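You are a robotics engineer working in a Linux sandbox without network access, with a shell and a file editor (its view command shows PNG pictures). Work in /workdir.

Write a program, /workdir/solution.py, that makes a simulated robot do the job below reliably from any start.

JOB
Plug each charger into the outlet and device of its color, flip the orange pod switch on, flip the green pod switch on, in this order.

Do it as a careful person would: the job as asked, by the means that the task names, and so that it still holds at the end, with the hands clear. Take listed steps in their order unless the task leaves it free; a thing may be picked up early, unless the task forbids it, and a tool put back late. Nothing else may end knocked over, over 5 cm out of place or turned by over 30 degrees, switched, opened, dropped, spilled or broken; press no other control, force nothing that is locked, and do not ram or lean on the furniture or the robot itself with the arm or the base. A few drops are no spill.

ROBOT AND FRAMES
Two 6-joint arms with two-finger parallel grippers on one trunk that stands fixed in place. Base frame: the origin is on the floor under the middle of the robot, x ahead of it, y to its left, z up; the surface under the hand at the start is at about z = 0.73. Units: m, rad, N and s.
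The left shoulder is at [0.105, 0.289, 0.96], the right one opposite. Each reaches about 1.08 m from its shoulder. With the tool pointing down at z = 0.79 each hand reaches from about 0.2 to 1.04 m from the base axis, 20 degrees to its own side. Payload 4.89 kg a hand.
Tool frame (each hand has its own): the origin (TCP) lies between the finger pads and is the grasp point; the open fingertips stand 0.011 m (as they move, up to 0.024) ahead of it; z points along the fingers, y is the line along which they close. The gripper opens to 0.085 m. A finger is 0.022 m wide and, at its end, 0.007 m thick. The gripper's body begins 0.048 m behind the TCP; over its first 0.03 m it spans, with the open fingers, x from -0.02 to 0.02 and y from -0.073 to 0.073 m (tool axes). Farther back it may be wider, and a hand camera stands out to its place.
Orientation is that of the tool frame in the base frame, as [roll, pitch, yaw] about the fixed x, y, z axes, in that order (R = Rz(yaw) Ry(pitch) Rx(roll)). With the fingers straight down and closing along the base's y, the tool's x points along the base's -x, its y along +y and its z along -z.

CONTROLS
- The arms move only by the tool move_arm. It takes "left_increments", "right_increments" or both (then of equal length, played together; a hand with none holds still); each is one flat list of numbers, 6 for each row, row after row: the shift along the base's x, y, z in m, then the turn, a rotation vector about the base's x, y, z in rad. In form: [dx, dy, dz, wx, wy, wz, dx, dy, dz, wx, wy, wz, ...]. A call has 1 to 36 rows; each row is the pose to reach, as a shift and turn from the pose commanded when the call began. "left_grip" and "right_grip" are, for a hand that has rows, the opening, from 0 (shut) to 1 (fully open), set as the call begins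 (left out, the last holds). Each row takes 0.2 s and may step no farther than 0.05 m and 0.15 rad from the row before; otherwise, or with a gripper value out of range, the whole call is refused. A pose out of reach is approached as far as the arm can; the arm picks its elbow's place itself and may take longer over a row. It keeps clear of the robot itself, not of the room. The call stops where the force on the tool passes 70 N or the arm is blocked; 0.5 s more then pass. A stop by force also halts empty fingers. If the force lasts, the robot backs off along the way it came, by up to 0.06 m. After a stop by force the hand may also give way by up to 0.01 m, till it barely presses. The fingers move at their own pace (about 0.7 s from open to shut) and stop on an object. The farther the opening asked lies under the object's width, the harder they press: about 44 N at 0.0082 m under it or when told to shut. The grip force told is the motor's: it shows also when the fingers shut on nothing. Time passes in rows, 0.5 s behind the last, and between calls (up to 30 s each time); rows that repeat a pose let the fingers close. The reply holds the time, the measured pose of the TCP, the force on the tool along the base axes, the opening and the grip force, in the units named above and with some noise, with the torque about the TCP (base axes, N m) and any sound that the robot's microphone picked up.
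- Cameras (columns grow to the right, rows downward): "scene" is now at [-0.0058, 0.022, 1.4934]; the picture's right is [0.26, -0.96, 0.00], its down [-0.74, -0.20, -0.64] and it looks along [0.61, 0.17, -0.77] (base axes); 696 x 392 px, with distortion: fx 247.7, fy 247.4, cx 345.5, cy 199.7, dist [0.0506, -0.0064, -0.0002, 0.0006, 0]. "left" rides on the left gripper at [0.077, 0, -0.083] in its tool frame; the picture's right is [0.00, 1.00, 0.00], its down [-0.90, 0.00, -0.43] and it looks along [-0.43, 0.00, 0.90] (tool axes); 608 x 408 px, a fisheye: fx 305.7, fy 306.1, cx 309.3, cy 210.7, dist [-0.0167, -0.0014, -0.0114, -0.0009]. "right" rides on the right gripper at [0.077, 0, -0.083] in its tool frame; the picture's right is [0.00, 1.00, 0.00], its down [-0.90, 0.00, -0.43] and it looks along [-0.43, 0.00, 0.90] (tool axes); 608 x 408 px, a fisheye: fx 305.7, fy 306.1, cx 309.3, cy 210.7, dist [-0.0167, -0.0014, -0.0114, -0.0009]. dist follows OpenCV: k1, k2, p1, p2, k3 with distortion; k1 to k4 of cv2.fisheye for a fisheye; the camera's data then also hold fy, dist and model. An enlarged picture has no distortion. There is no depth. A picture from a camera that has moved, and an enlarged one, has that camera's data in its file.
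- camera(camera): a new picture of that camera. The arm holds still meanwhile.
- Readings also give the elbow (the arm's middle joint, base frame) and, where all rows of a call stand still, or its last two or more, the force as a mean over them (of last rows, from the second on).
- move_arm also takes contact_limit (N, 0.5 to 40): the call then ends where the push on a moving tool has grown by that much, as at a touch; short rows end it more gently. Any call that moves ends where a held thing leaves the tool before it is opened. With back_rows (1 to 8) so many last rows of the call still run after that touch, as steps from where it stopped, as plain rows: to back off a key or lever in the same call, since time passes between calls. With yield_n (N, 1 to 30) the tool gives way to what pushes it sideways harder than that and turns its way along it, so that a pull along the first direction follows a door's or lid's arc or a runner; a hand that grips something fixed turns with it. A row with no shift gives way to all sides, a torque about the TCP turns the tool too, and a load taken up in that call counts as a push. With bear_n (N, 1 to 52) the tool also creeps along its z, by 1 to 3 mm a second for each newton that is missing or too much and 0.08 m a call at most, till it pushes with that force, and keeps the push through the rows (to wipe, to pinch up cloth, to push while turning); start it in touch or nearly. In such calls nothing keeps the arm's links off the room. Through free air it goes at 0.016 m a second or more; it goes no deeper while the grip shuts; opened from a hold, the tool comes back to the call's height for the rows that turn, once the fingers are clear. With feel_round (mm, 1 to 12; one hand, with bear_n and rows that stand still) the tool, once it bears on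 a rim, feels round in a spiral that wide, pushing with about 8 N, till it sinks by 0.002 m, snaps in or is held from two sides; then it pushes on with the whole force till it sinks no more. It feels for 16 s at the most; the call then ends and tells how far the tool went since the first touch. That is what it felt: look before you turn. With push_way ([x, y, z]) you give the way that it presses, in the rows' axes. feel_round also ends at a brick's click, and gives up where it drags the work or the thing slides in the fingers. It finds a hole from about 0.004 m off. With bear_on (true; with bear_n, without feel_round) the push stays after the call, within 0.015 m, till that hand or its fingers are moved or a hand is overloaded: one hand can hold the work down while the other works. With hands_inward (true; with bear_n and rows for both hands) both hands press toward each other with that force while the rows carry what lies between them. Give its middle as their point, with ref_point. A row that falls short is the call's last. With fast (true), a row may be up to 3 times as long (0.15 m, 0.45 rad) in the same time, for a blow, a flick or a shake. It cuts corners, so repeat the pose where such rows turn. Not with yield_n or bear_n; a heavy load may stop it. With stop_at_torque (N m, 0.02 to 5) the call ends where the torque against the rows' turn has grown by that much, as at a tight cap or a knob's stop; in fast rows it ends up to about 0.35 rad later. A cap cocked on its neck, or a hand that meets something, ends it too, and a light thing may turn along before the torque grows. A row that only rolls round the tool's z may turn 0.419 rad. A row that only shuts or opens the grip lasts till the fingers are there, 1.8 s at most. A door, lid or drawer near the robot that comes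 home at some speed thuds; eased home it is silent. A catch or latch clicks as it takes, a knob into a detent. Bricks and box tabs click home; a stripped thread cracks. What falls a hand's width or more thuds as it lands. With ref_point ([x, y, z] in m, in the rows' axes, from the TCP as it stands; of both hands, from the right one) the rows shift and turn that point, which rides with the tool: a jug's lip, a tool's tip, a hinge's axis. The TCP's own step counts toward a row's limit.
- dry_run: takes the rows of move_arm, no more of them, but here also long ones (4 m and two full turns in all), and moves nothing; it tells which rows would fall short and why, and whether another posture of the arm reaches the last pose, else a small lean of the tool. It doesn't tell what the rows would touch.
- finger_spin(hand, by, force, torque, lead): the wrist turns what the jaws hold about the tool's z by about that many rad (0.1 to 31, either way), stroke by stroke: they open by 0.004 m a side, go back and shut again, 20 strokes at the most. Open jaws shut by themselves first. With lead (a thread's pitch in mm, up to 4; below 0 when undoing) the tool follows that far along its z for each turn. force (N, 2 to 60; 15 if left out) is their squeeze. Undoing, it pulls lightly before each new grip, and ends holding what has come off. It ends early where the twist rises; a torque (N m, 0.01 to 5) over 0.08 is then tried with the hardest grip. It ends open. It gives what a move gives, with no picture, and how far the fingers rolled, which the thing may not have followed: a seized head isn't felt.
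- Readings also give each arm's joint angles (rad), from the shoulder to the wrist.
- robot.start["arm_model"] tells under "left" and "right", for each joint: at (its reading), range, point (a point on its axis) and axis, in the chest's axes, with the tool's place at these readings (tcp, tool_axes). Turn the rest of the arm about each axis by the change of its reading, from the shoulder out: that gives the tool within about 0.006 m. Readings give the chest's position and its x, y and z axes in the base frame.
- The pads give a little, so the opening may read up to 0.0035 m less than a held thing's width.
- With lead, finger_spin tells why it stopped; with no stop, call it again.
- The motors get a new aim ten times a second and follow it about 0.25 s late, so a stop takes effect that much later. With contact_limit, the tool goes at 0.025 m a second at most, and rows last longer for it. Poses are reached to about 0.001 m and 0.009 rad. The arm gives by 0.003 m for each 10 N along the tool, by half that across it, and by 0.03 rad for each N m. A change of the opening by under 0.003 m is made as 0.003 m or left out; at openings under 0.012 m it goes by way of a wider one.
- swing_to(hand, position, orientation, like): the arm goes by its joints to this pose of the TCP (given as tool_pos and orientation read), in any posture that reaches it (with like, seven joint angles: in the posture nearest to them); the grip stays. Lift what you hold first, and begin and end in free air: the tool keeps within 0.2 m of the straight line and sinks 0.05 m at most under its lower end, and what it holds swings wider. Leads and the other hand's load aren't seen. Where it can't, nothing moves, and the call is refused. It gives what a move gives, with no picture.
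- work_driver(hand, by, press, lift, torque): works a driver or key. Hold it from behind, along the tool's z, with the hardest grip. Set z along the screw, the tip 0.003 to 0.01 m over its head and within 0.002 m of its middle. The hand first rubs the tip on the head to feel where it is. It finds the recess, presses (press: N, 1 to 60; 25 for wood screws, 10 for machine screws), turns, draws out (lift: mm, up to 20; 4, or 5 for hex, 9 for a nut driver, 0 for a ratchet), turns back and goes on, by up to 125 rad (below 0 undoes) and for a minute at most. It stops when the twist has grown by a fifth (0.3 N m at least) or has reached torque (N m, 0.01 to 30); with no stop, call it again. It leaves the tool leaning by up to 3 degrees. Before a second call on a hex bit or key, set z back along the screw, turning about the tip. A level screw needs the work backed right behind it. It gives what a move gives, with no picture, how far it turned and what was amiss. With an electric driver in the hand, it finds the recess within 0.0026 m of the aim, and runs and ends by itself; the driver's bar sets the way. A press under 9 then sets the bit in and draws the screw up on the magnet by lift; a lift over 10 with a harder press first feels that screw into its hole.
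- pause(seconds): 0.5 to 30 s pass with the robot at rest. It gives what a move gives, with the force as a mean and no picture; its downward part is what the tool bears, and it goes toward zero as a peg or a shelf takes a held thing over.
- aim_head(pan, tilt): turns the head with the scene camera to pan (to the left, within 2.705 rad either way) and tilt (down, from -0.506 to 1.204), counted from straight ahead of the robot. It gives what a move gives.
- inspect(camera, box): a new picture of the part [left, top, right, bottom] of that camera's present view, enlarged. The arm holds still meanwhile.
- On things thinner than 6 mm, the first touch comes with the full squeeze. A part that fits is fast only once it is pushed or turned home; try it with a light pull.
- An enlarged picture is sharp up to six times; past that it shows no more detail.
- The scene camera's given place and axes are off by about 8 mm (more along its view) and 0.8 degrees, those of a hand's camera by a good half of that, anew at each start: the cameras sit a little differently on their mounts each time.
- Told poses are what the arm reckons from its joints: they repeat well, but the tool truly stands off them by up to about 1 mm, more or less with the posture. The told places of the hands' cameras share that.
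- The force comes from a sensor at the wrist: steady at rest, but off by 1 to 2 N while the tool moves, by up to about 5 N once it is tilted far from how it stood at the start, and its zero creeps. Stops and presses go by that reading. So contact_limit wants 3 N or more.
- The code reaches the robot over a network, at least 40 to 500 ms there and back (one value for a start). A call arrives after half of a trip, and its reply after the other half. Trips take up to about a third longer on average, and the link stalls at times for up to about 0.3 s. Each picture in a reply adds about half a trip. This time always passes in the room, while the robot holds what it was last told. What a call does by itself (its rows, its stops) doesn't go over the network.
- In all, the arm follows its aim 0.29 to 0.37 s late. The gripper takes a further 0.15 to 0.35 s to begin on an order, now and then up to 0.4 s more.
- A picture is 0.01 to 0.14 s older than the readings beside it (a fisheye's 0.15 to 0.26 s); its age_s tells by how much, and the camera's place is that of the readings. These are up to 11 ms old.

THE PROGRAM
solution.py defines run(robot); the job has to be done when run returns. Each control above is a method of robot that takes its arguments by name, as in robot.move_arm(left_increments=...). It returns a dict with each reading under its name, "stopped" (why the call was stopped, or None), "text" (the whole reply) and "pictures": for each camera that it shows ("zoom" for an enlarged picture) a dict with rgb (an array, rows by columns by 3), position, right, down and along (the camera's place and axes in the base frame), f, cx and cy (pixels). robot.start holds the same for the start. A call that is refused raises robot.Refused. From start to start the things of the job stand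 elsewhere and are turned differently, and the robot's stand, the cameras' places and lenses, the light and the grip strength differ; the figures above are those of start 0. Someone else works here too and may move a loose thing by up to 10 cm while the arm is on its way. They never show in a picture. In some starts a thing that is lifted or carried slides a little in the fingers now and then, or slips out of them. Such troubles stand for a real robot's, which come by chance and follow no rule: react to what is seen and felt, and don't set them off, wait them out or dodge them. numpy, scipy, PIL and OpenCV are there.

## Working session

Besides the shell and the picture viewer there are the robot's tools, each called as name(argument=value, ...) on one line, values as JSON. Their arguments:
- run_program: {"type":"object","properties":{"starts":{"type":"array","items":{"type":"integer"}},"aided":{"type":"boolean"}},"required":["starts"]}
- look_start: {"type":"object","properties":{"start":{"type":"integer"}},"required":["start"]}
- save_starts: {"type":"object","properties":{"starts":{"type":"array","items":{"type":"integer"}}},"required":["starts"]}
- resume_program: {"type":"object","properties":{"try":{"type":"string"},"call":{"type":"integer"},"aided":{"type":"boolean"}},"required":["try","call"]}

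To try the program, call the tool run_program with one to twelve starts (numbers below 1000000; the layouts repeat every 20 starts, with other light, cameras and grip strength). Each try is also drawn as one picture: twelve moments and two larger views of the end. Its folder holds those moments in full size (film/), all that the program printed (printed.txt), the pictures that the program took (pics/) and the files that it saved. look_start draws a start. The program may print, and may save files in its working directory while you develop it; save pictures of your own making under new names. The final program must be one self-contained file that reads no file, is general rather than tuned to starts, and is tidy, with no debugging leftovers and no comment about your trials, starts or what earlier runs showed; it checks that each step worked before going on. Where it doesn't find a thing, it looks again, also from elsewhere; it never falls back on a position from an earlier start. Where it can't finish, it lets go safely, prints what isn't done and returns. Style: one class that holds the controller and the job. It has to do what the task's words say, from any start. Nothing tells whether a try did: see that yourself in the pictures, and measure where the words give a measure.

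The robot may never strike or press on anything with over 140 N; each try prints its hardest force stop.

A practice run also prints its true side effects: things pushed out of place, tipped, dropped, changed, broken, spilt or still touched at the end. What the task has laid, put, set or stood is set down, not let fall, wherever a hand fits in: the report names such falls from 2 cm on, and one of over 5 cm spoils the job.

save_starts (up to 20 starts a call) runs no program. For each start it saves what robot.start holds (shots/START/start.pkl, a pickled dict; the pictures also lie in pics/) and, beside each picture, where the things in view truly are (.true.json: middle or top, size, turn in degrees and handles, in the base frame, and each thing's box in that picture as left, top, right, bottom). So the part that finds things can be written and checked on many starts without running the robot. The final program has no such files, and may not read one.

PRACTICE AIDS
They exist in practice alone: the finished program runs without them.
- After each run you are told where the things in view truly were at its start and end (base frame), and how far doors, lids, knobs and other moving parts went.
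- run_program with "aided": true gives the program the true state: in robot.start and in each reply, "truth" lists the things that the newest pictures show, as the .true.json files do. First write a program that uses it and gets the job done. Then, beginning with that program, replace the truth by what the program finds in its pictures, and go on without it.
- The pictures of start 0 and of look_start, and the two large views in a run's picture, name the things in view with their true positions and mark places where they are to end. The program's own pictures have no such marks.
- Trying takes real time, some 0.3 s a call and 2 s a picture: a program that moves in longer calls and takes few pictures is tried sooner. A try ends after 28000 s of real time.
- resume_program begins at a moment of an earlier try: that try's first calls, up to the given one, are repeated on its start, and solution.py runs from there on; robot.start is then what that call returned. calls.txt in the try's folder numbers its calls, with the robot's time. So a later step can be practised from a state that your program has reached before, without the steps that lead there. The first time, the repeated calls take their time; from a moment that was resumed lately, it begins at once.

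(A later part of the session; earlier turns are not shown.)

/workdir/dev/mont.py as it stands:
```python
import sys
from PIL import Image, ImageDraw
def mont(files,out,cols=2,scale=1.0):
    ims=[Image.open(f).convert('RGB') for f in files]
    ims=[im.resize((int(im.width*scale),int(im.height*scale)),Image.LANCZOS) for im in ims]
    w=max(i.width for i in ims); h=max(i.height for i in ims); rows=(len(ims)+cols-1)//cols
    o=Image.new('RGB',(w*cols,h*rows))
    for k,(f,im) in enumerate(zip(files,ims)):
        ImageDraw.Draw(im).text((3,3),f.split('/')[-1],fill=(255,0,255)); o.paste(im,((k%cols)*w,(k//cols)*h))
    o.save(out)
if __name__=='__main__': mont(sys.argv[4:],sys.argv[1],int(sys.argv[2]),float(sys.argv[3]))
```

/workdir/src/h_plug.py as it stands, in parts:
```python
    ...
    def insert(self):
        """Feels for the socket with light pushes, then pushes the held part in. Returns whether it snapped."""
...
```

View /workdir/runs/022_start181/film.png

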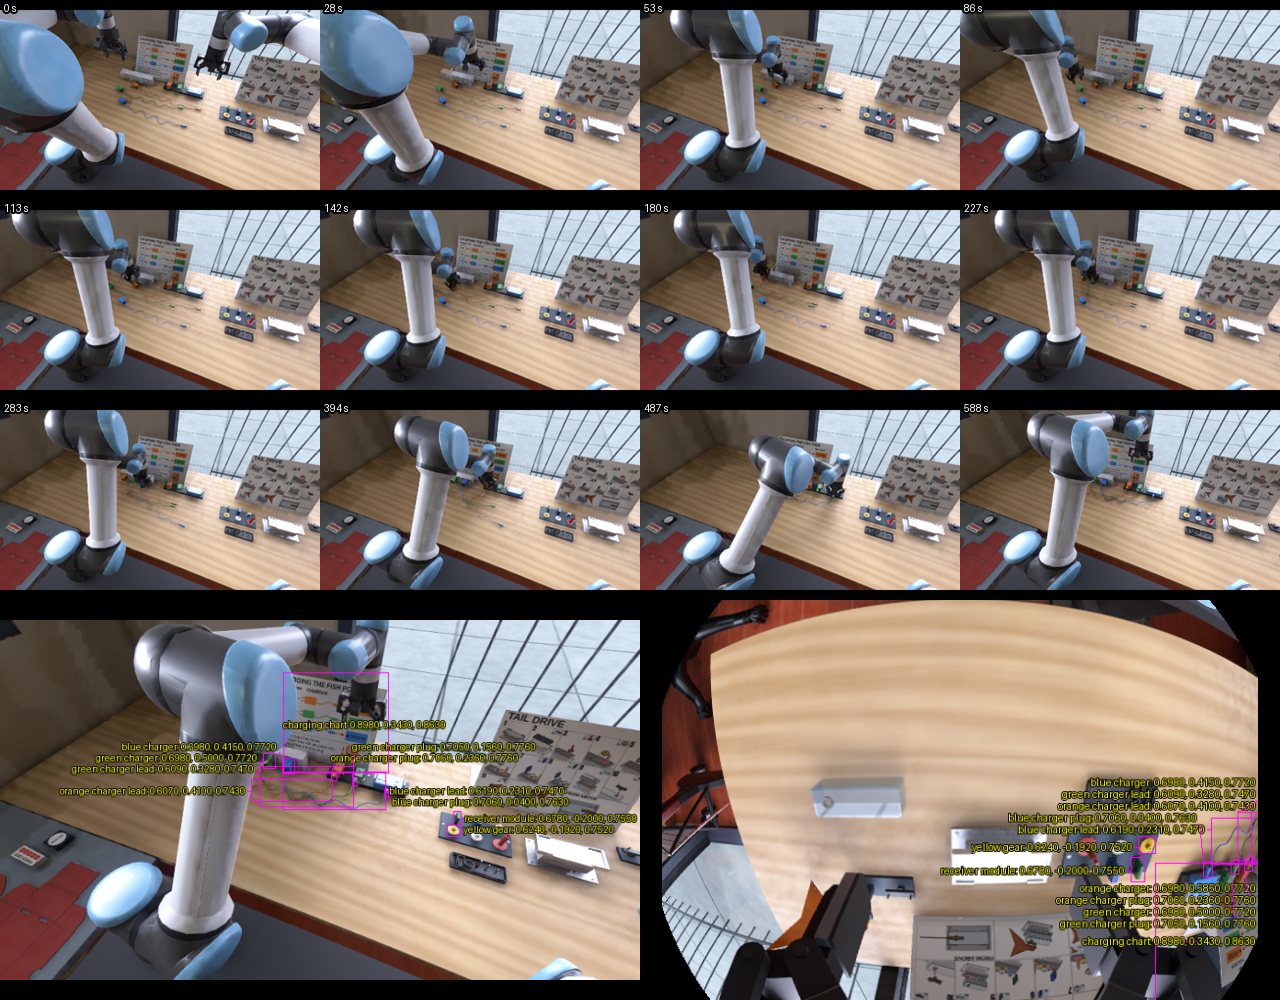

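run_program(starts=[190,191,192,193,194,195,196,197,198,199])

```text
start 190: the program ran to its end; ended at 2140 s after 1613 calls; force stops 0; side effects: none; picture: runs/023_start190/film.png
truly, at the start (base frame, m): orange charger lead middle [0.672, 0.245, 0.743]; orange charger middle [0.67, 0.493, 0.747], turned -17.0 degrees; orange charger plug middle [0.685, -0.013, 0.736], turned -161.0 degrees; green charger lead middle [0.614, 0.149, 0.733]; green charger middle [0.647, 0.395, 0.747], turned -20.0 degrees; green charger plug middle [0.63, -0.087, 0.736], turned -164.0 degrees; blue charger lead middle [0.414, 0.172, 0.733]; blue charger middle [0.462, 0.403, 0.747], turned -24.0 degrees; blue charger plug middle [0.418, -0.053, 0.736], turned -168.0 degrees; yellow gear middle [0.624, -0.242, 0.752], turned -90.0 degrees; receiver module middle [0.678, -0.25, 0.755], turned -90.0 degrees; white gear middle [0.624, -0.31, 0.752], turned -90.0 degrees; drive housing middle [0.525, -0.32, 0.751], turned -90.0 degrees; battery pack middle [0.678, -0.31, 0.756], turned -90.0 degrees; red shaft gear middle [0.624, -0.378, 0.77], turned -90.0 degrees; drive motor middle [0.678, -0.37, 0.755], turned -90.0 degrees
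truly, at the end (base frame, m): orange charger lead middle [0.615, 0.354, 0.756]; orange charger middle [0.698, 0.535, 0.771], turned -90.0 degrees; orange charger plug middle [0.706, 0.186, 0.776], turned -90.0 degrees; green charger lead middle [0.612, 0.277, 0.744]; green charger middle [0.698, 0.45, 0.771], turned -90.0 degrees; green charger plug middle [0.706, 0.106, 0.776], turned -90.0 degrees; blue charger lead middle [0.607, 0.187, 0.739]; blue charger middle [0.698, 0.365, 0.771], turned -90.0 degrees; blue charger plug middle [0.665, -0.032, 0.736], turned -128.0 degrees; yellow gear middle [0.624, -0.242, 0.752], turned -90.0 degrees; receiver module middle [0.678, -0.25, 0.755], turned -90.0 degrees; battery pack middle [0.678, -0.31, 0.756], turned -90.0 degrees; white gear middle [0.624, -0.31, 0.752], turned -90.0 degrees; charging chart middle [0.897, 0.244, 0.863], turned -87.0 degrees; drive housing middle [0.525, -0.32, 0.751], turned -90.0 degrees; drive motor middle [0.678, -0.37, 0.755], turned -90.0 degrees
truly, parts that move: red mailer right inner wall turns from 90 (shut) to 0 (open) degrees: 0 at the start, 0 to 0 on the way, 0 at the end; orange pod switch slides from 0 (shut) to 6 (open) mm: -0 at the start, -0 to -0 on the way, -0 at the end; green pod switch slides from 0 (shut) to 6 (open) mm: -0 at the start, -0 to -0 on the way, -0 at the end
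orange charger is plugged in
green charger is plugged in
blue charger is plugged in
orange plug is plugged in
green plug is plugged in
blue plug: the prongs don't find the socket; trying again
blue plug: the prongs don't find the socket; trying again
blue plug: the prongs don't find the socket; trying again
blue plug: the prongs don't find the socket; trying again
blue plug: the prongs don't find the socket; trying again
blue plug: the prongs don't find the socket; trying again
blue plug: the prongs don't find the socket; trying again
blue plug: the prongs don't find the socket; trying again
blue plug: the prongs don't find the socket; trying again
blue plug: the prongs don't find the socket; trying again
blue plug: the prongs don't find the socket; trying again
blue plug: the prongs don't find the socket; trying again
stopping: the blue plug won't go in
not done: plugging in the blue plug, switching on the orange pod, switching on the green pod

start 191: the program ran to its end; ended at 491 s after 322 calls; force stops 0; side effects: none; picture: runs/023_start191/film.png
truly, at the start (base frame, m): orange charger lead middle [0.632, 0.212, 0.733]; orange charger middle [0.669, 0.47, 0.747], turned -21.0 degrees; orange charger plug middle [0.645, -0.036, 0.736], turned -165.0 degrees; green charger lead middle [0.59, 0.34, 0.733]; green charger middle [0.636, 0.584, 0.747], turned -23.0 degrees; green charger plug middle [0.595, 0.103, 0.736], turned -167.0 degrees; blue charger lead middle [0.468, 0.222, 0.733]; blue charger middle [0.451, 0.458, 0.747], turned -8.0 degrees; blue charger plug middle [0.533, 0.007, 0.736], turned -152.0 degrees; yellow gear middle [0.624, -0.242, 0.752], turned -90.0 degrees; receiver module middle [0.678, -0.25,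 0.755], turned -90.0 degrees; white gear middle [0.624, -0.31, 0.752], turned -90.0 degrees; charging chart middle [0.89, 0.314, 0.863], turned -88.0 degrees; battery pack middle [0.678, -0.31, 0.756], turned -90.0 degrees; drive housing middle [0.525, -0.32, 0.751], turned -90.0 degrees
truly, at the end (base frame, m): orange charger lead middle [0.602, 0.362, 0.744]; orange charger middle [0.698, 0.535, 0.771], turned -90.0 degrees; orange charger plug middle [0.705, 0.187, 0.776], turned -91.0 degrees; green charger lead middle [0.605, 0.281, 0.745]; green charger middle [0.698, 0.45, 0.772], turned -90.0 degrees; green charger plug middle [0.706, 0.107, 0.776], turned -90.0 degrees; blue charger lead middle [0.62, 0.179, 0.751]; blue charger middle [0.698, 0.365, 0.772], turned -90.0 degrees; blue charger plug middle [0.705, -0.01, 0.763], turned -90.0 degrees; green pod switch middle [0.748, 0.103, 0.789], slid to 0.006 (shut 0.0, open 0.006); charging chart middle [0.89, 0.314, 0.863], turned -88.0 degrees; red shaft gear middle [0.624, -0.378, 0.77], turned -90.0 degrees; receiver module middle [0.678, -0.25, 0.755], turned -90.0 degrees; drive housing middle [0.525, -0.32, 0.751], turned -90.0 degrees; yellow gear middle [0.624, -0.242, 0.752], turned -90.0 degrees
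truly, parts that move: red mailer right inner wall turns from 90 (shut) to 0 (open) degrees: 0 at the start, 0 to 0 on the way, 0 at the end; orange pod switch slides from 0 (shut) to 6 (open) mm: -0 at the start, -0 to 6 on the way, 6 at the end; green pod switch slides from 0 (shut) to 6 (open) mm: -0 at the start, -0 to 6 on the way, 6 at the end
orange charger is plugged in
green charger is plugged in
blue charger is plugged in
orange plug is plugged in
green plug is plugged in
blue plug is plugged in
the orange pod is switched on
the green pod is switched on
all steps are done

start 192: the program ran to its end; ended at 408 s after 280 calls; force stops 0; side effects: none; picture: runs/023_start192/film.png
truly, at the start (base frame, m): orange charger lead middle [0.662, 0.301, 0.733]; orange charger middle [0.712, 0.556, 0.747], turned -24.0 degrees; orange charger plug middle [0.662, 0.052, 0.736], turned -168.0 degrees; green charger lead middle [0.639, 0.431, 0.733]; green charger middle [0.715, 0.667, 0.747], turned -31.0 degrees; green charger plug middle [0.613, 0.196, 0.736], turned -175.0 degrees; blue charger lead middle [0.5, 0.284, 0.733]; blue charger middle [0.517, 0.52, 0.747], turned -16.0 degrees; blue charger plug middle [0.533, 0.062, 0.736], turned -160.0 degrees; yellow gear middle [0.674, -0.142, 0.752], turned -90.0 degrees; receiver module middle [0.728, -0.15, 0.755], turned -90.0 degrees; white gear middle [0.674, -0.21, 0.752], turned -90.0 degrees; drive housing middle [0.575, -0.22, 0.751], turned -90.0 degrees; battery pack middle [0.728, -0.21, 0.756], turned -90.0 degrees; red shaft gear middle [0.674, -0.278, 0.77], turned -90.0 degrees; drive motor middle [0.728, -0.27, 0.755], turned -90.0 degrees
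truly, at the end (base frame, m): orange charger lead middle [0.653, 0.456, 0.747]; orange charger middle [0.748, 0.635, 0.772], turned -90.0 degrees; orange charger plug middle [0.755, 0.286, 0.776], turned -90.0 degrees; green charger lead middle [0.661, 0.384, 0.746]; green charger middle [0.748, 0.55, 0.772], turned -90.0 degrees; green charger plug middle [0.756, 0.206, 0.776], turned -90.0 degrees; blue charger lead middle [0.671, 0.282, 0.745]; blue charger middle [0.748, 0.465, 0.772], turned -90.0 degrees; blue charger plug middle [0.756, 0.09, 0.763], turned -90.0 degrees; green pod switch middle [0.798, 0.202, 0.789], slid to 0.006 (shut 0.0, open 0.006); charging chart middle [0.955, 0.419, 0.863], turned -90.0 degrees; receiver module middle [0.728, -0.15, 0.755], turned -90.0 degrees; yellow gear middle [0.674, -0.142, 0.752], turned -90.0 degrees
truly, parts that move: orange pod switch slides from 0 (shut) to 6 (open) mm: -0 at the start, -0 to 6 on the way, 6 at the end; green pod switch slides from 0 (shut) to 6 (open) mm: -0 at the start, -0 to 6 on the way, 6 at the end
orange charger is plugged in
green charger is plugged in
blue charger is plugged in
orange plug is plugged in
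green plug is plugged in
blue plug is plugged in
the orange pod is switched on
the green pod is switched on
all steps are done

start 193: the program ran to its end; ended at 634 s after 428 calls; force stops 0; side effects: none; picture: runs/023_start193/film.png
truly, at the start (base frame, m): orange charger lead middle [0.664, 0.14, 0.735]; orange charger middle [0.676, 0.4, 0.747], turned -18.0 degrees; orange charger plug middle [0.68, -0.106, 0.736], turned -162.0 degrees; green charger lead middle [0.595, 0.327, 0.733]; green charger middle [0.568, 0.574, 0.747], turned -6.0 degrees; green charger plug middle [0.669, 0.103, 0.736], turned -150.0 degrees; blue charger lead middle [0.463, 0.271, 0.733]; blue charger middle [0.477, 0.507, 0.747], turned -16.0 degrees; blue charger plug middle [0.498, 0.049, 0.736], turned -160.0 degrees; charging chart middle [0.891, 0.255, 0.863], turned -89.0 degrees
truly, at the end (base frame, m): orange charger lead middle [0.604, 0.341, 0.745]; orange charger middle [0.698, 0.535, 0.772], turned -90.0 degrees; orange charger plug middle [0.706, 0.186, 0.776], turned -90.0 degrees; green charger lead middle [0.607, 0.281, 0.746]; green charger middle [0.698, 0.45, 0.772], turned -90.0 degrees; green charger plug middle [0.707, 0.106, 0.776], turned -90.0 degrees; blue charger lead middle [0.62, 0.179, 0.752]; blue charger middle [0.698, 0.365, 0.772], turned -90.0 degrees; blue charger plug middle [0.706, -0.01, 0.763], turned -90.0 degrees; green pod switch middle [0.748, 0.102, 0.789], slid to 0.006 (shut 0.0, open 0.006); charging chart middle [0.891, 0.255, 0.863], turned -89.0 degrees; red shaft gear middle [0.624, -0.378, 0.77], turned -90.0 degrees; receiver module middle [0.678, -0.25, 0.755], turned -90.0 degrees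; drive housing middle [0.525, -0.32, 0.751], turned -90.0 degrees; yellow gear middle [0.624, -0.242, 0.752], turned -90.0 degrees
truly, parts that move: red mailer right inner wall turns from 90 (shut) to 0 (open) degrees: 0 at the start, 0 to 0 on the way, 0 at the end; orange pod switch slides from 0 (shut) to 6 (open) mm: -0 at the start, -0 to 6 on the way, 6 at the end; green pod switch slides from 0 (shut) to 6 (open) mm: -0 at the start, -0 to 6 on the way, 6 at the end
orange charger is plugged in
green charger: it isn't in its socket; trying again
green charger: how it sits in the fingers can't be made out; trying again
green charger is plugged in
blue charger is plugged in
green plug is plugged in
orange plug is plugged in
blue plug is plugged in
the orange pod is switched on
the green pod is switched on
all steps are done

start 194: the program ran to its end; ended at 420 s after 276 calls; force stops 0; side effects: none; picture: runs/023_start194/film.png
truly, at the start (base frame, m): orange charger lead middle [0.64, 0.319, 0.733]; orange charger middle [0.673, 0.577, 0.747], turned -20.0 degrees; orange charger plug middle [0.657, 0.071, 0.736], turned -164.0 degrees; green charger lead middle [0.558, 0.284, 0.733]; green charger middle [0.581, 0.531, 0.747], turned -18.0 degrees; green charger plug middle [0.585, 0.049, 0.736], turned -162.0 degrees; blue charger lead middle [0.468, 0.159, 0.733]; blue charger middle [0.46, 0.395, 0.747], turned -10.0 degrees; blue charger plug middle [0.524, -0.059, 0.736], turned -154.0 degrees; yellow gear middle [0.624, -0.242, 0.752], turned -90.0 degrees; receiver module middle [0.678, -0.25, 0.755], turned -90.0 degrees; white gear middle [0.624, -0.31, 0.752], turned -90.0 degrees; charging chart middle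 [0.897, 0.267, 0.863], turned -90.0 degrees; battery pack middle [0.678, -0.31, 0.756], turned -90.0 degrees; drive housing middle [0.525, -0.32, 0.751], turned -90.0 degrees
truly, at the end (base frame, m): orange charger lead middle [0.603, 0.362, 0.744]; orange charger middle [0.698, 0.535, 0.772], turned -90.0 degrees; orange charger plug middle [0.705, 0.186, 0.776], turned -90.0 degrees; green charger lead middle [0.605, 0.279, 0.745]; green charger middle [0.698, 0.45, 0.772], turned -90.0 degrees; green charger plug middle [0.705, 0.106, 0.776], turned -90.0 degrees; blue charger lead middle [0.62, 0.179, 0.751]; blue charger middle [0.698, 0.365, 0.772], turned -90.0 degrees; blue charger plug middle [0.705, -0.01, 0.763], turned -90.0 degrees; green pod switch middle [0.748, 0.102, 0.789], slid to 0.006 (shut 0.0, open 0.006); charging chart middle [0.897, 0.267, 0.863], turned -90.0 degrees; red shaft gear middle [0.624, -0.378, 0.77], turned -90.0 degrees; receiver module middle [0.678, -0.25, 0.755], turned -90.0 degrees; drive housing middle [0.525, -0.32, 0.751], turned -90.0 degrees; yellow gear middle [0.624, -0.242, 0.752], turned -90.0 degrees
truly, parts that move: red mailer right inner wall turns from 90 (shut) to 0 (open) degrees: 0 at the start, 0 to 0 on the way, 0 at the end; orange pod switch slides from 0 (shut) to 6 (open) mm: -0 at the start, -0 to 6 on the way, 6 at the end; green pod switch slides from 0 (shut) to 6 (open) mm: -0 at the start, -0 to 6 on the way, 6 at the end
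green charger is plugged in
orange charger is plugged in
blue charger is plugged in
orange plug is plugged in
green plug is plugged in
blue plug is plugged in
the orange pod is switched on
the green pod is switched on
all steps are done

start 195: the program ran to its end; ended at 452 s after 292 calls; force stops 0; side effects: none; picture: runs/023_start195/film.png
truly, at the start (base frame, m): orange charger lead middle [0.654, 0.172, 0.734]; orange charger middle [0.693, 0.428, 0.747], turned -25.0 degrees; orange charger plug middle [0.635, -0.075, 0.736], turned -169.0 degrees; green charger lead middle [0.647, 0.281, 0.733]; green charger middle [0.698, 0.524, 0.747], turned -24.0 degrees; green charger plug middle [0.646, 0.044, 0.736], turned -168.0 degrees; blue charger lead middle [0.516, 0.276, 0.733]; blue charger middle [0.542, 0.511, 0.747], turned -19.0 degrees; blue charger plug middle [0.541, 0.053, 0.736], turned -163.0 degrees; yellow gear middle [0.674, -0.242, 0.752], turned -90.0 degrees; receiver module middle [0.728, -0.25, 0.755], turned -90.0 degrees; white gear middle [0.674, -0.31, 0.752], turned -90.0 degrees; battery pack middle [0.728, -0.31, 0.756], turned -90.0 degrees; drive housing middle [0.575, -0.32, 0.751], turned -90.0 degrees; red shaft gear middle [0.674, -0.378, 0.77], turned -90.0 degrees; drive motor middle [0.728, -0.37, 0.755], turned -90.0 degrees
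truly, at the end (base frame, m): orange charger lead middle [0.653, 0.366, 0.745]; orange charger middle [0.748, 0.535, 0.772], turned -90.0 degrees; orange charger plug middle [0.756, 0.186, 0.776], turned -90.0 degrees; green charger lead middle [0.658, 0.281, 0.746]; green charger middle [0.748, 0.45, 0.772], turned -90.0 degrees; green charger plug middle [0.755, 0.106, 0.776], turned -90.0 degrees; blue charger lead middle [0.668, 0.181, 0.747]; blue charger middle [0.748, 0.365, 0.772], turned -90.0 degrees; blue charger plug middle [0.756, -0.01, 0.763], turned -90.0 degrees; green pod switch middle [0.798, 0.102, 0.789], slid to 0.006 (shut 0.0, open 0.006); charging chart middle [0.953, 0.238, 0.863], turned -91.0 degrees; receiver module middle [0.728, -0.25, 0.755], turned -90.0 degrees; yellow gear middle [0.674, -0.242, 0.752], turned -90.0 degrees
truly, parts that move: red mailer right inner wall turns from 90 (shut) to 0 (open) degrees: 0 at the start, 0 to 0 on the way, 0 at the end; red mailer right wall top turns from 90 (shut) to 0 (open) degrees: 0 at the start, 0 to 0 on the way, 0 at the end; orange pod switch slides from 0 (shut) to 6 (open) mm: -0 at the start, -0 to 6 on the way, 6 at the end; green pod switch slides from 0 (shut) to 6 (open) mm: -0 at the start, -0 to 6 on the way, 6 at the end
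orange charger is plugged in
green charger is plugged in
blue charger is plugged in
orange plug is plugged in
green plug is plugged in
blue plug is plugged in
the orange pod is switched on
the green pod is switched on
all steps are done

start 196: the program ran to its end; ended at 478 s after 298 calls; force stops 0; side effects: none; picture: runs/023_start196/film.png
truly, at the start (base frame, m): orange charger lead middle [0.673, 0.285, 0.734]; orange charger middle [0.722, 0.541, 0.747], turned -23.0 degrees; orange charger plug middle [0.681, 0.036, 0.736], turned -167.0 degrees; green charger lead middle [0.663, 0.375, 0.733]; green charger middle [0.655, 0.622, 0.747], turned -10.0 degrees; green charger plug middle [0.725, 0.146, 0.736], turned -155.0 degrees; blue charger lead middle [0.503, 0.291, 0.733]; blue charger middle [0.553, 0.522, 0.747], turned -24.0 degrees; blue charger plug middle [0.505, 0.066, 0.736], turned -168.0 degrees; yellow gear middle [0.674, -0.192, 0.752], turned -90.0 degrees; receiver module middle [0.728, -0.2, 0.755], turned -90.0 degrees; drive housing middle [0.575, -0.27, 0.751], turned -90.0 degrees; white gear middle [0.674, -0.26, 0.752], turned -90.0 degrees; battery pack middle [0.728, -0.26, 0.756], turned -90.0 degrees; red shaft gear middle [0.674, -0.328, 0.77], turned -90.0 degrees; drive motor middle [0.728, -0.32, 0.755], turned -90.0 degrees
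truly, at the end (base frame, m): orange charger lead middle [0.651, 0.41, 0.746]; orange charger middle [0.748, 0.585, 0.772], turned -90.0 degrees; orange charger plug middle [0.756, 0.236, 0.776], turned -90.0 degrees; green charger lead middle [0.659, 0.334, 0.744]; green charger middle [0.748, 0.5, 0.772], turned -90.0 degrees; green charger plug middle [0.756, 0.156, 0.776], turned -91.0 degrees; blue charger lead middle [0.67, 0.229, 0.75]; blue charger middle [0.748, 0.415, 0.772], turned -90.0 degrees; blue charger plug middle [0.756, 0.04, 0.763], turned -90.0 degrees; green pod switch middle [0.798, 0.152, 0.789], slid to 0.006 (shut 0.0, open 0.006); charging chart middle [0.949, 0.335, 0.863], turned -88.0 degrees; receiver module middle [0.728, -0.2, 0.755], turned -90.0 degrees; yellow gear middle [0.674, -0.192, 0.752], turned -90.0 degrees
truly, parts that move: red mailer right inner wall turns from 90 (shut) to 0 (open) degrees: 0 at the start, 0 to 0 on the way, 0 at the end; red mailer right front ear turns from 90 (shut) to 0 (open) degrees: -0 at the start, -0 to -0 on the way, -0 at the end; orange pod switch slides from 0 (shut) to 6 (open) mm: -0 at the start, -0 to 6 on the way, 6 at the end; green pod switch slides from 0 (shut) to 6 (open) mm: -0 at the start, -0 to 6 on the way, 6 at the end
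orange charger is plugged in
green charger is plugged in
blue charger is plugged in
green plug is plugged in
orange plug is plugged in
blue plug is plugged in
the orange pod is switched on
the green pod is switched on
all steps are done

start 197: the program ran to its end; ended at 451 s after 276 calls; force stops 0; side effects: none; picture: runs/023_start197/film.png
truly, at the start (base frame, m): orange charger lead middle [0.644, 0.201, 0.733]; orange charger middle [0.65, 0.461, 0.747], turned -14.0 degrees; orange charger plug middle [0.687, -0.044, 0.736], turned -158.0 degrees; green charger lead middle [0.557, 0.25, 0.733]; green charger middle [0.58, 0.497, 0.747], turned -18.0 degrees; green charger plug middle [0.583, 0.015, 0.736], turned -162.0 degrees; blue charger lead middle [0.43, 0.231, 0.733]; blue charger middle [0.507, 0.455, 0.747], turned -31.0 degrees; blue charger plug middle [0.405, 0.008, 0.736], turned -175.0 degrees; charging chart middle [0.893, 0.254, 0.863], turned -89.0 degrees; yellow gear middle [0.624, -0.242, 0.752], turned -90.0 degrees; receiver module middle [0.678, -0.25, 0.755], turned -90.0 degrees; white gear middle [0.624, -0.31, 0.752], turned -90.0 degrees; battery pack middle [0.678, -0.31, 0.756], turned -90.0 degrees; drive housing middle [0.525, -0.32, 0.751], turned -90.0 degrees; red shaft gear middle [0.624, -0.378, 0.77], turned -90.0 degrees
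truly, at the end (base frame, m): orange charger lead middle [0.603, 0.362, 0.744]; orange charger middle [0.698, 0.535, 0.771], turned -90.0 degrees; orange charger plug middle [0.706, 0.186, 0.776], turned -90.0 degrees; green charger lead middle [0.605, 0.279, 0.745]; green charger middle [0.698, 0.45, 0.772], turned -90.0 degrees; green charger plug middle [0.706, 0.106, 0.776], turned -90.0 degrees; blue charger lead middle [0.62, 0.179, 0.751]; blue charger middle [0.698, 0.365, 0.772], turned -90.0 degrees; blue charger plug middle [0.706, -0.01, 0.763], turned -90.0 degrees; green pod switch middle [0.748, 0.102, 0.789], slid to 0.006 (shut 0.0, open 0.006); charging chart middle [0.893, 0.254, 0.863], turned -89.0 degrees; red shaft gear middle [0.624, -0.378, 0.77], turned -90.0 degrees; receiver module middle [0.678, -0.25, 0.755], turned -90.0 degrees; drive housing middle [0.525, -0.32, 0.751], turned -90.0 degrees; yellow gear middle [0.624, -0.242, 0.752], turned -90.0 degrees
truly, parts that move: red mailer right inner wall turns from 90 (shut) to 0 (open) degrees: 0 at the start, 0 to 0 on the way, 0 at the end; orange pod switch slides from 0 (shut) to 6 (open) mm: -0 at the start, -0 to 6 on the way, 6 at the end; green pod switch slides from 0 (shut) to 6 (open) mm: -0 at the start, -0 to 6 on the way, 6 at the end
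orange charger is plugged in
green charger is plugged in
blue charger is plugged in
orange plug is plugged in
green plug is plugged in
blue plug is plugged in
the orange pod is switched on
the green pod is switched on
all steps are done

start 198: the program ran to its end; ended at 468 s after 321 calls; force stops 0; side effects: none; picture: runs/023_start198/film.png
truly, at the start (base frame, m): orange charger lead middle [0.651, 0.232, 0.733]; orange charger middle [0.679, 0.49, 0.747], turned -19.0 degrees; orange charger plug middle [0.673, -0.016, 0.736], turned -163.0 degrees; green charger lead middle [0.604, 0.283, 0.733]; green charger middle [0.589, 0.531, 0.747], turned -9.0 degrees; green charger plug middle [0.668, 0.055, 0.736], turned -153.0 degrees; blue charger lead middle [0.429, 0.136, 0.733]; blue charger middle [0.465, 0.37, 0.747], turned -21.0 degrees; blue charger plug middle [0.444, -0.088, 0.736], turned -165.0 degrees; yellow gear middle [0.624, -0.242, 0.752], turned -90.0 degrees; receiver module middle [0.678, -0.25, 0.755], turned -90.0 degrees; white gear middle [0.624, -0.31, 0.752], turned -90.0 degrees; battery pack middle [0.678, -0.31, 0.756], turned -90.0 degrees; drive housing middle [0.525, -0.32, 0.751], turned -90.0 degrees
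truly, at the end (base frame, m): orange charger lead middle [0.636, 0.318, 0.75]; orange charger middle [0.697, 0.535, 0.771], turned -90.0 degrees; orange charger plug middle [0.705, 0.186, 0.776], turned -88.0 degrees; green charger lead middle [0.613, 0.295, 0.749]; green charger middle [0.698, 0.45, 0.772], turned -90.0 degrees; green charger plug middle [0.705, 0.106, 0.776], turned 162.0 degrees; blue charger lead middle [0.62, 0.181, 0.747]; blue charger middle [0.698, 0.365, 0.772], turned -90.0 degrees; blue charger plug middle [0.705, -0.01, 0.763], turned -91.0 degrees; green pod switch middle [0.748, 0.102, 0.789], slid to 0.006 (shut 0.0, open 0.006); charging chart middle [0.904, 0.26, 0.863], turned -90.0 degrees; red shaft gear middle [0.624, -0.378, 0.77], turned -90.0 degrees; receiver module middle [0.678, -0.25, 0.755], turned -90.0 degrees; drive housing middle [0.525, -0.32, 0.751], turned -90.0 degrees
truly, parts that move: red mailer right inner wall turns from 90 (shut) to 0 (open) degrees: 0 at the start, 0 to 0 on the way, 0 at the end; orange pod switch slides from 0 (shut) to 6 (open) mm: -0 at the start, -0 to 6 on the way, 6 at the end; green pod switch slides from 0 (shut) to 6 (open) mm: -0 at the start, -0 to 6 on the way, 6 at the end
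orange charger is plugged in
green charger is plugged in
blue charger is plugged in
orange plug is plugged in
green plug is plugged in
blue plug is plugged in
the orange pod is switched on
the green pod is switched on
all steps are done

start 199: the program ran to its end; ended at 402 s after 272 calls; force stops 0; side effects: none; picture: runs/023_start199/film.png
truly, at the start (base frame, m): orange charger lead middle [0.583, 0.16, 0.734]; orange charger middle [0.644, 0.413, 0.747], turned -25.0 degrees; orange charger plug middle [0.577, -0.088, 0.736], turned -170.0 degrees; green charger lead middle [0.623, 0.303, 0.733]; green charger middle [0.623, 0.551, 0.747], turned -13.0 degrees; green charger plug middle [0.669, 0.071, 0.736], turned -157.0 degrees; blue charger lead middle [0.461, 0.147, 0.733]; blue charger middle [0.443, 0.383, 0.747], turned -8.0 degrees; blue charger plug middle [0.526, -0.068, 0.736], turned -152.0 degrees; yellow gear middle [0.624, -0.242, 0.752], turned -90.0 degrees; receiver module middle [0.678, -0.25, 0.755], turned -90.0 degrees; white gear middle [0.624, -0.31, 0.752], turned -90.0 degrees; drive housing middle [0.525, -0.32, 0.751], turned -90.0 degrees; battery pack middle [0.678, -0.31, 0.756], turned -90.0 degrees; red shaft gear middle [0.624, -0.378, 0.77], turned -90.0 degrees; drive motor middle [0.678, -0.37, 0.755], turned -90.0 degrees
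truly, at the end (base frame, m): orange charger lead middle [0.6, 0.358, 0.746]; orange charger middle [0.698, 0.535, 0.772], turned -90.0 degrees; orange charger plug middle [0.707, 0.186, 0.776], turned -90.0 degrees; green charger lead middle [0.609, 0.282, 0.744]; green charger middle [0.698, 0.45, 0.772], turned -90.0 degrees; green charger plug middle [0.706, 0.106, 0.776], turned -90.0 degrees; blue charger lead middle [0.62, 0.179, 0.751]; blue charger middle [0.698, 0.365, 0.772], turned -90.0 degrees; blue charger plug middle [0.705, -0.01, 0.763], turned -90.0 degrees; green pod switch middle [0.748, 0.102, 0.789], slid to 0.006 (shut 0.0, open 0.006); charging chart middle [0.899, 0.254, 0.863], turned -89.0 degrees; red shaft gear middle [0.624, -0.378, 0.77], turned -90.0 degrees; receiver module middle [0.678, -0.25, 0.755], turned -90.0 degrees; drive housing middle [0.525, -0.32, 0.751], turned -90.0 degrees
truly, parts that move: orange pod switch slides from 0 (shut) to 6 (open) mm: -0 at the start, -0 to 6 on the way, 6 at the end; green pod switch slides from 0 (shut) to 6 (open) mm: -0 at the start, -0 to 6 on the way, 6 at the end
orange charger is plugged in
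green charger is plugged in
blue charger is plugged in
green plug is plugged in
orange plug is plugged in
blue plug is plugged in
the orange pod is switched on
the green pod is switched on
all steps are done
```

```bash
cd /workdir; ls runs/023_start190 ; ls runs/023_start190/pics | wc -l; ls runs/023_start190/pics | grep png | head -80 | tr '\n' ' '; echo; sed -n 1,60p runs/023_start190/calls.txt | cut -c1-200; cat dev/pic.py; cat dev/build.sh; ls dev
```

```text
calls.txt
film
film.png
pics
printed.txt
solution.py
198
000_left.png 000_right.png 000_scene.png 005_zoom.png 007_zoom.png 010_left.png 012_left.png 015_left.png 017_left.png 020_left.png 022_left.png 025_zoom.png 027_zoom.png 029_zoom.png 032_zoom.png 034_zoom.png 036_zoom.png 039_zoom.png 041_zoom.png 043_zoom.png 046_zoom.png 048_zoom.png 050_zoom.png 053_zoom.png 055_zoom.png 057_zoom.png 060_zoom.png 073_zoom.png 086_zoom.png 092_zoom.png 096_zoom.png 1085_zoom.png 1087_zoom.png 1092_zoom.png 1096_zoom.png 1208_zoom.png 1210_zoom.png 1215_zoom.png 1219_zoom.png 123_zoom.png 126_zoom.png 1321_zoom.png 1323_zoom.png 1328_zoom.png 132_zoom.png 1332_zoom.png 136_zoom.png 1442_zoom.png 1444_zoom.png 1449_zoom.png 1453_zoom.png 1560_zoom.png 1562_zoom.png 1567_zoom.png 156_zoom.png 1571_zoom.png 158_zoom.png 164_zoom.png 169_zoom.png 188_zoom.png 190_left.png 192_left.png 194_left.png 197_left.png 199_zoom.png 204_zoom.png 208_zoom.png 223_zoom.png 225_zoom.png 231_zoom.png 234_zoom.png 250_zoom.png 253_zoom.png 258_zoom.png 262_zoom.png 372_zoom.png 374_zoom.png 379_zoom.png 382_zoom.png 492_zoom.png 
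1 3.1 s move_arm
2 6.3 s move_arm
3 8.1 s move_arm
4 8.3 s inspect
5 10.8 s move_arm
6 10.9 s inspect
7 13.0 s move_arm
8 13.2 s camera
9 15.8 s move_arm
10 16.0 s camera
11 18.4 s move_arm
12 18.6 s camera
13 21.3 s move_arm
14 21.4 s camera
15 24.1 s move_arm
16 24.2 s camera
17 26.7 s move_arm
18 26.9 s camera
19 32.3 s move_arm
20 32.4 s inspect
21 34.1 s move_arm
22 34.3 s inspect
23 36.3 s move_arm
24 36.4 s inspect
25 38.1 s move_arm
26 38.3 s inspect
27 39.9 s move_arm
28 40.1 s inspect
29 41.8 s move_arm
30 41.9 s inspect
31 44.1 s move_arm
32 44.3 s inspect
33 45.9 s move_arm
34 46.0 s inspect
35 47.7 s move_arm
36 47.9 s inspect
37 49.7 s move_arm
38 49.8 s inspect
39 51.4 s move_arm
40 51.5 s inspect
41 53.2 s move_arm
42 53.4 s inspect
43 55.4 s move_arm
44 55.5 s inspect
45 57.1 s move_arm
46 57.2 s inspect
47 58.9 s move_arm
48 59.0 s inspect
49 63.2 s move_arm
50 63.4 s inspect
51 65.4 s move_arm
52 68.8 s move_arm
53 71.2 s move_arm
54 72.2 s move_arm
55 74.8 s move_arm
56 75.8 s move_arm
57 78.0 s move_arm
58 79.5 s move_arm
59 81.5 s move_arm
60 81.7 s inspect
import sys,glob; sys.path.insert(0,'/workdir/dev')
from mont import mont
d=glob.glob(f'/workdir/runs/{sys.argv[1]}*')[0]; F=[f for f in sorted(glob.glob(d+'/pics/*.png'),key=lambda f:int(f.split('/')[-1].split('_')[0])) if '/000_' not in f]
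mont([F[int(i)] for i in sys.argv[4:]],'/workdir/v/a.png',int(sys.argv[2]),float(sys.argv[3]))
#!/bin/bash
# build.sh final | dev [body file]
cd /workdir
if [ "$1" = final ]; then cat src/*.py > solution.py
else cat src/[a-y]_*.py dev/tail.py > solution.py
  if [ -n "$2" ]; then cat $2 >> solution.py; printf '\ndef run(robot): harness(robot,body)\n' >> solution.py; else printf '\ndef run(robot): harness(robot)\n' >> solution.py; fi
fi
python3 -c "import ast;ast.parse(open('solution.py').read())"; wc -l solution.py
b_flip.py
b_stress.py
b_weak.py
ba.py
base.py
build.sh
cal0.npz
dist.py
e1.py
e2.py
e3.py
e4.py
e5.py
e6.py
e7.py
ed.py
ev.py
geo.py
lg.py
m1.py
m2.py
m3.py
mont.py
p1.py
pic.py
plot.py
pushes.py
rl.py
src_019
st1.py
t1.py
t2.py
t3.py
t4.py
t_cal.py
t_cap.py
t_col.py
t_fing.py
t_fing2.py
t_ly.py
t_ly.py.tmp
t_po.py
t_prong.py
t_z.py
t_z2.py
t_z3.py
t_z4.py
t_z5.py
tail.py
tb.py
```

```bash
cd /workdir; cat dev/tail.py; cat dev/mont.py; cat dev/rl.py; python3 - <<'E'
import sys; sys.path.insert(0,'dev')
from mont import mont
d='runs/023_start190/pics/'
mont([d+f'{n}_zoom.png' for n in ('039','041','043','046','048','050','053','055','057','250','253','258','262','372','374','379')],'v/a.png',4,0.55)
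E
```

```text
# ---- development harness (not part of the final program)
import pickle, time, traceback, copy
class Spy:
    def __init__(s,r,log): s.r=r; s.log=log; s.start=r.start; s.Refused=r.Refused; s.n=0; s.pics=0
    def __getattr__(s,name):
        def call(**k):
            out=getattr(s.r,name)(**k); s.n+=1
            for p in out.get('pictures',{}).values(): p['n']=s.pics; s.pics+=1
            if name=='move_arm':
                inc=k.get('left_increments') or k.get('right_increments'); o={a:b for a,b in k.items() if 'increments' not in a}
                extra=[l for l in out['text'].split('\n') if not l.startswith(('left','right','chest','head','t:'))]
                s.log(f"  #{s.n} t{out['t']:.0f} d{np.round(np.array(inc[-6:])*1e3,1).tolist()} {o or ''} p{out['left_tool_pos']} o{out['left_orientation']} F{out['left_ft_force']} w{out['left_gripper_width']} {out['stopped'] or ''} {extra or ''}")
            else:
                T=out.get('truth') or []; T=T if isinstance(T,list) else [t for v in T.values() for t in v]
                s.log(f"  #{s.n} {name} pic{s.pics-1} "+' '.join(f"[{t['name'].replace(' charger plug','P').replace(' charger','C')} {np.round(np.array(t['centre'])*1e3).astype(int).tolist()} y{t.get('yaw')} t{t.get('tilt')}]" for t in T if isinstance(t,dict) and t['name'].endswith(('charger','plug'))))
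            return out
        return call
def brief(x,d=0):
    if isinstance(x,np.ndarray):
        if x.shape==(4,4):
            try: return f"<{np.round(x[:3,3]*1e3,1).tolist()} ypr{np.round(Rotation.from_matrix(x[:3,:3]).as_euler('xyz',degrees=True)[::-1],1).tolist()}>"
            except Exception: return '<?>'
        return str(np.round(x,4).tolist()) if x.size<10 else '[..]'
    if isinstance(x,SimpleNamespace): return f'pic{x.n}' if hasattr(x,'rgb') else '{'+' '.join(f'{k}={brief(v)}' for k,v in vars(x).items() if k not in ('trail','rest'))+'}'
    if isinstance(x,(list,tuple)): return '('+' '.join(map(brief,x))+')'
    if isinstance(x,dict): return '{'+' '.join(f'{k}={brief(v)}' for k,v in x.items())+'}'
    if isinstance(x,(float,np.floating)): return f'{x:.4g}'
    return '.' if callable(x) else str(x)
def strip(x):
    if isinstance(x,SimpleNamespace): return ('pic',x.n) if hasattr(x,'rgb') else SimpleNamespace(**{k:strip(v) for k,v in vars(x).items()})
    if isinstance(x,(list,tuple)): return type(x)(map(strip,x))
    return None if callable(x) else copy.deepcopy(x)
def harness(robot,body=None):
    f=open('log.txt','w'); rec=[]
    def log(t): f.write(t+'\n'); f.flush()
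    global print
    import builtins
    def print(*a):
        t=' '.join(map(str,a)); log('PRINT '+t)
        if 'is plugged in' not in t and 'is switched on' not in t and 'are done' not in t: builtins.print(t)
    job=ChargingJob(Spy(robot,log))
    so=job.shot_of
    def shot_of(p): s=so(p); s.n=p.get('n',-1); return s
    job.shot_of=shot_of
    depth=[0]
    def wrap(name,keep):
        fn=getattr(job,name)
        def w(*a,**k):
            if name=='fit_part' and depth[0]: return fn(*a,**k)
            depth[0]+=name=='fit_lying'
            if not keep: log(f'> {name} {brief(a)}')
            out=fn(*a,**k); depth[0]-=name=='fit_lying'
            if keep:
                log(f'= {name} {brief(a)} -> {brief(out)}')
                rec.append(dict(name=name,args=strip(a),out=strip(out),mount=job.mount_error.copy(),cast=job.cast.copy(),table=job.table,sockets=dict(job.sockets),held=strip(job.held)))
            elif out is not None or job.held: log(f'< {name} {brief(out)} {brief(job.held) if job.held else ""}')
            return out
        setattr(job,name,w)
    for n in dir(job):
        if n.startswith(('fit_','spot_ports','spot_knobs','slot_ahead','find_row')): wrap(n,True)
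    for n in 'examine plan_grasp take bring measure_grip insert confirm push relax gap_at_socket set_down search switch_on locate_knob recover tow stand_up take_back press_home regrasp'.split():
        if hasattr(job,n): wrap(n,False)
    try: (body or ChargingJob.run)(job)
    except Exception: print(traceback.format_exc()[-600:])
    log('sockets '+brief(job.sockets)+f' table {job.table:.4f} cpu {time.process_time():.0f}')
    builtins.print(f'seated {len(job.seated)} switched {job.switched}')
    pickle.dump(rec,open('rec.pkl','wb'))
import sys
from PIL import Image, ImageDraw
def mont(files,out,cols=2,scale=1.0):
    ims=[Image.open(f).convert('RGB') for f in files]
    ims=[im.resize((int(im.width*scale),int(im.height*scale)),Image.LANCZOS) for im in ims]
    w=max(i.width for i in ims); h=max(i.height for i in ims); rows=(len(ims)+cols-1)//cols
    o=Image.new('RGB',(w*cols,h*rows))
    for k,(f,im) in enumerate(zip(files,ims)):
        ImageDraw.Draw(im).text((3,3),f.split('/')[-1],fill=(255,0,255)); o.paste(im,((k%cols)*w,(k//cols)*h))
    o.save(out)
if __name__=='__main__': mont(sys.argv[4:],sys.argv[1],int(sys.argv[2]),float(sys.argv[3]))
"""load recorded fits"""
import pickle,glob,sys; sys.path.insert(0,'/workdir/dev')
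from tb import *
def recs(prefix,name):
    for d in sorted(glob.glob(f'/workdir/runs/{prefix}*')):
        try: R=pickle.load(open(d+'/rec.pkl','rb'))
        except Exception: continue
        F=[f for f in sorted(glob.glob(d+'/pics/*.png'),key=lambda f:int(f.split('/')[-1].split('_')[0])) if '/000_' not in f]
        for r in R:
            if r['name']!=name: continue
            j=job(); j.mount_error=r['mount']; j.cast=r['cast']; j.table=r['table']; j.sockets=r['sockets']; j.held=r['held']
            def res(x):
                if isinstance(x,tuple) and len(x)==2 and isinstance(x[0],str) and x[0]=='pic':
                    s=j.shot_of(load(F[x[1]])); s.n=x[1]; return s
                if isinstance(x,(list,tuple)): return type(x)(map(res,x))
                return x
            yield d.split('/')[-1],j,res(r['args']),r['out']
```

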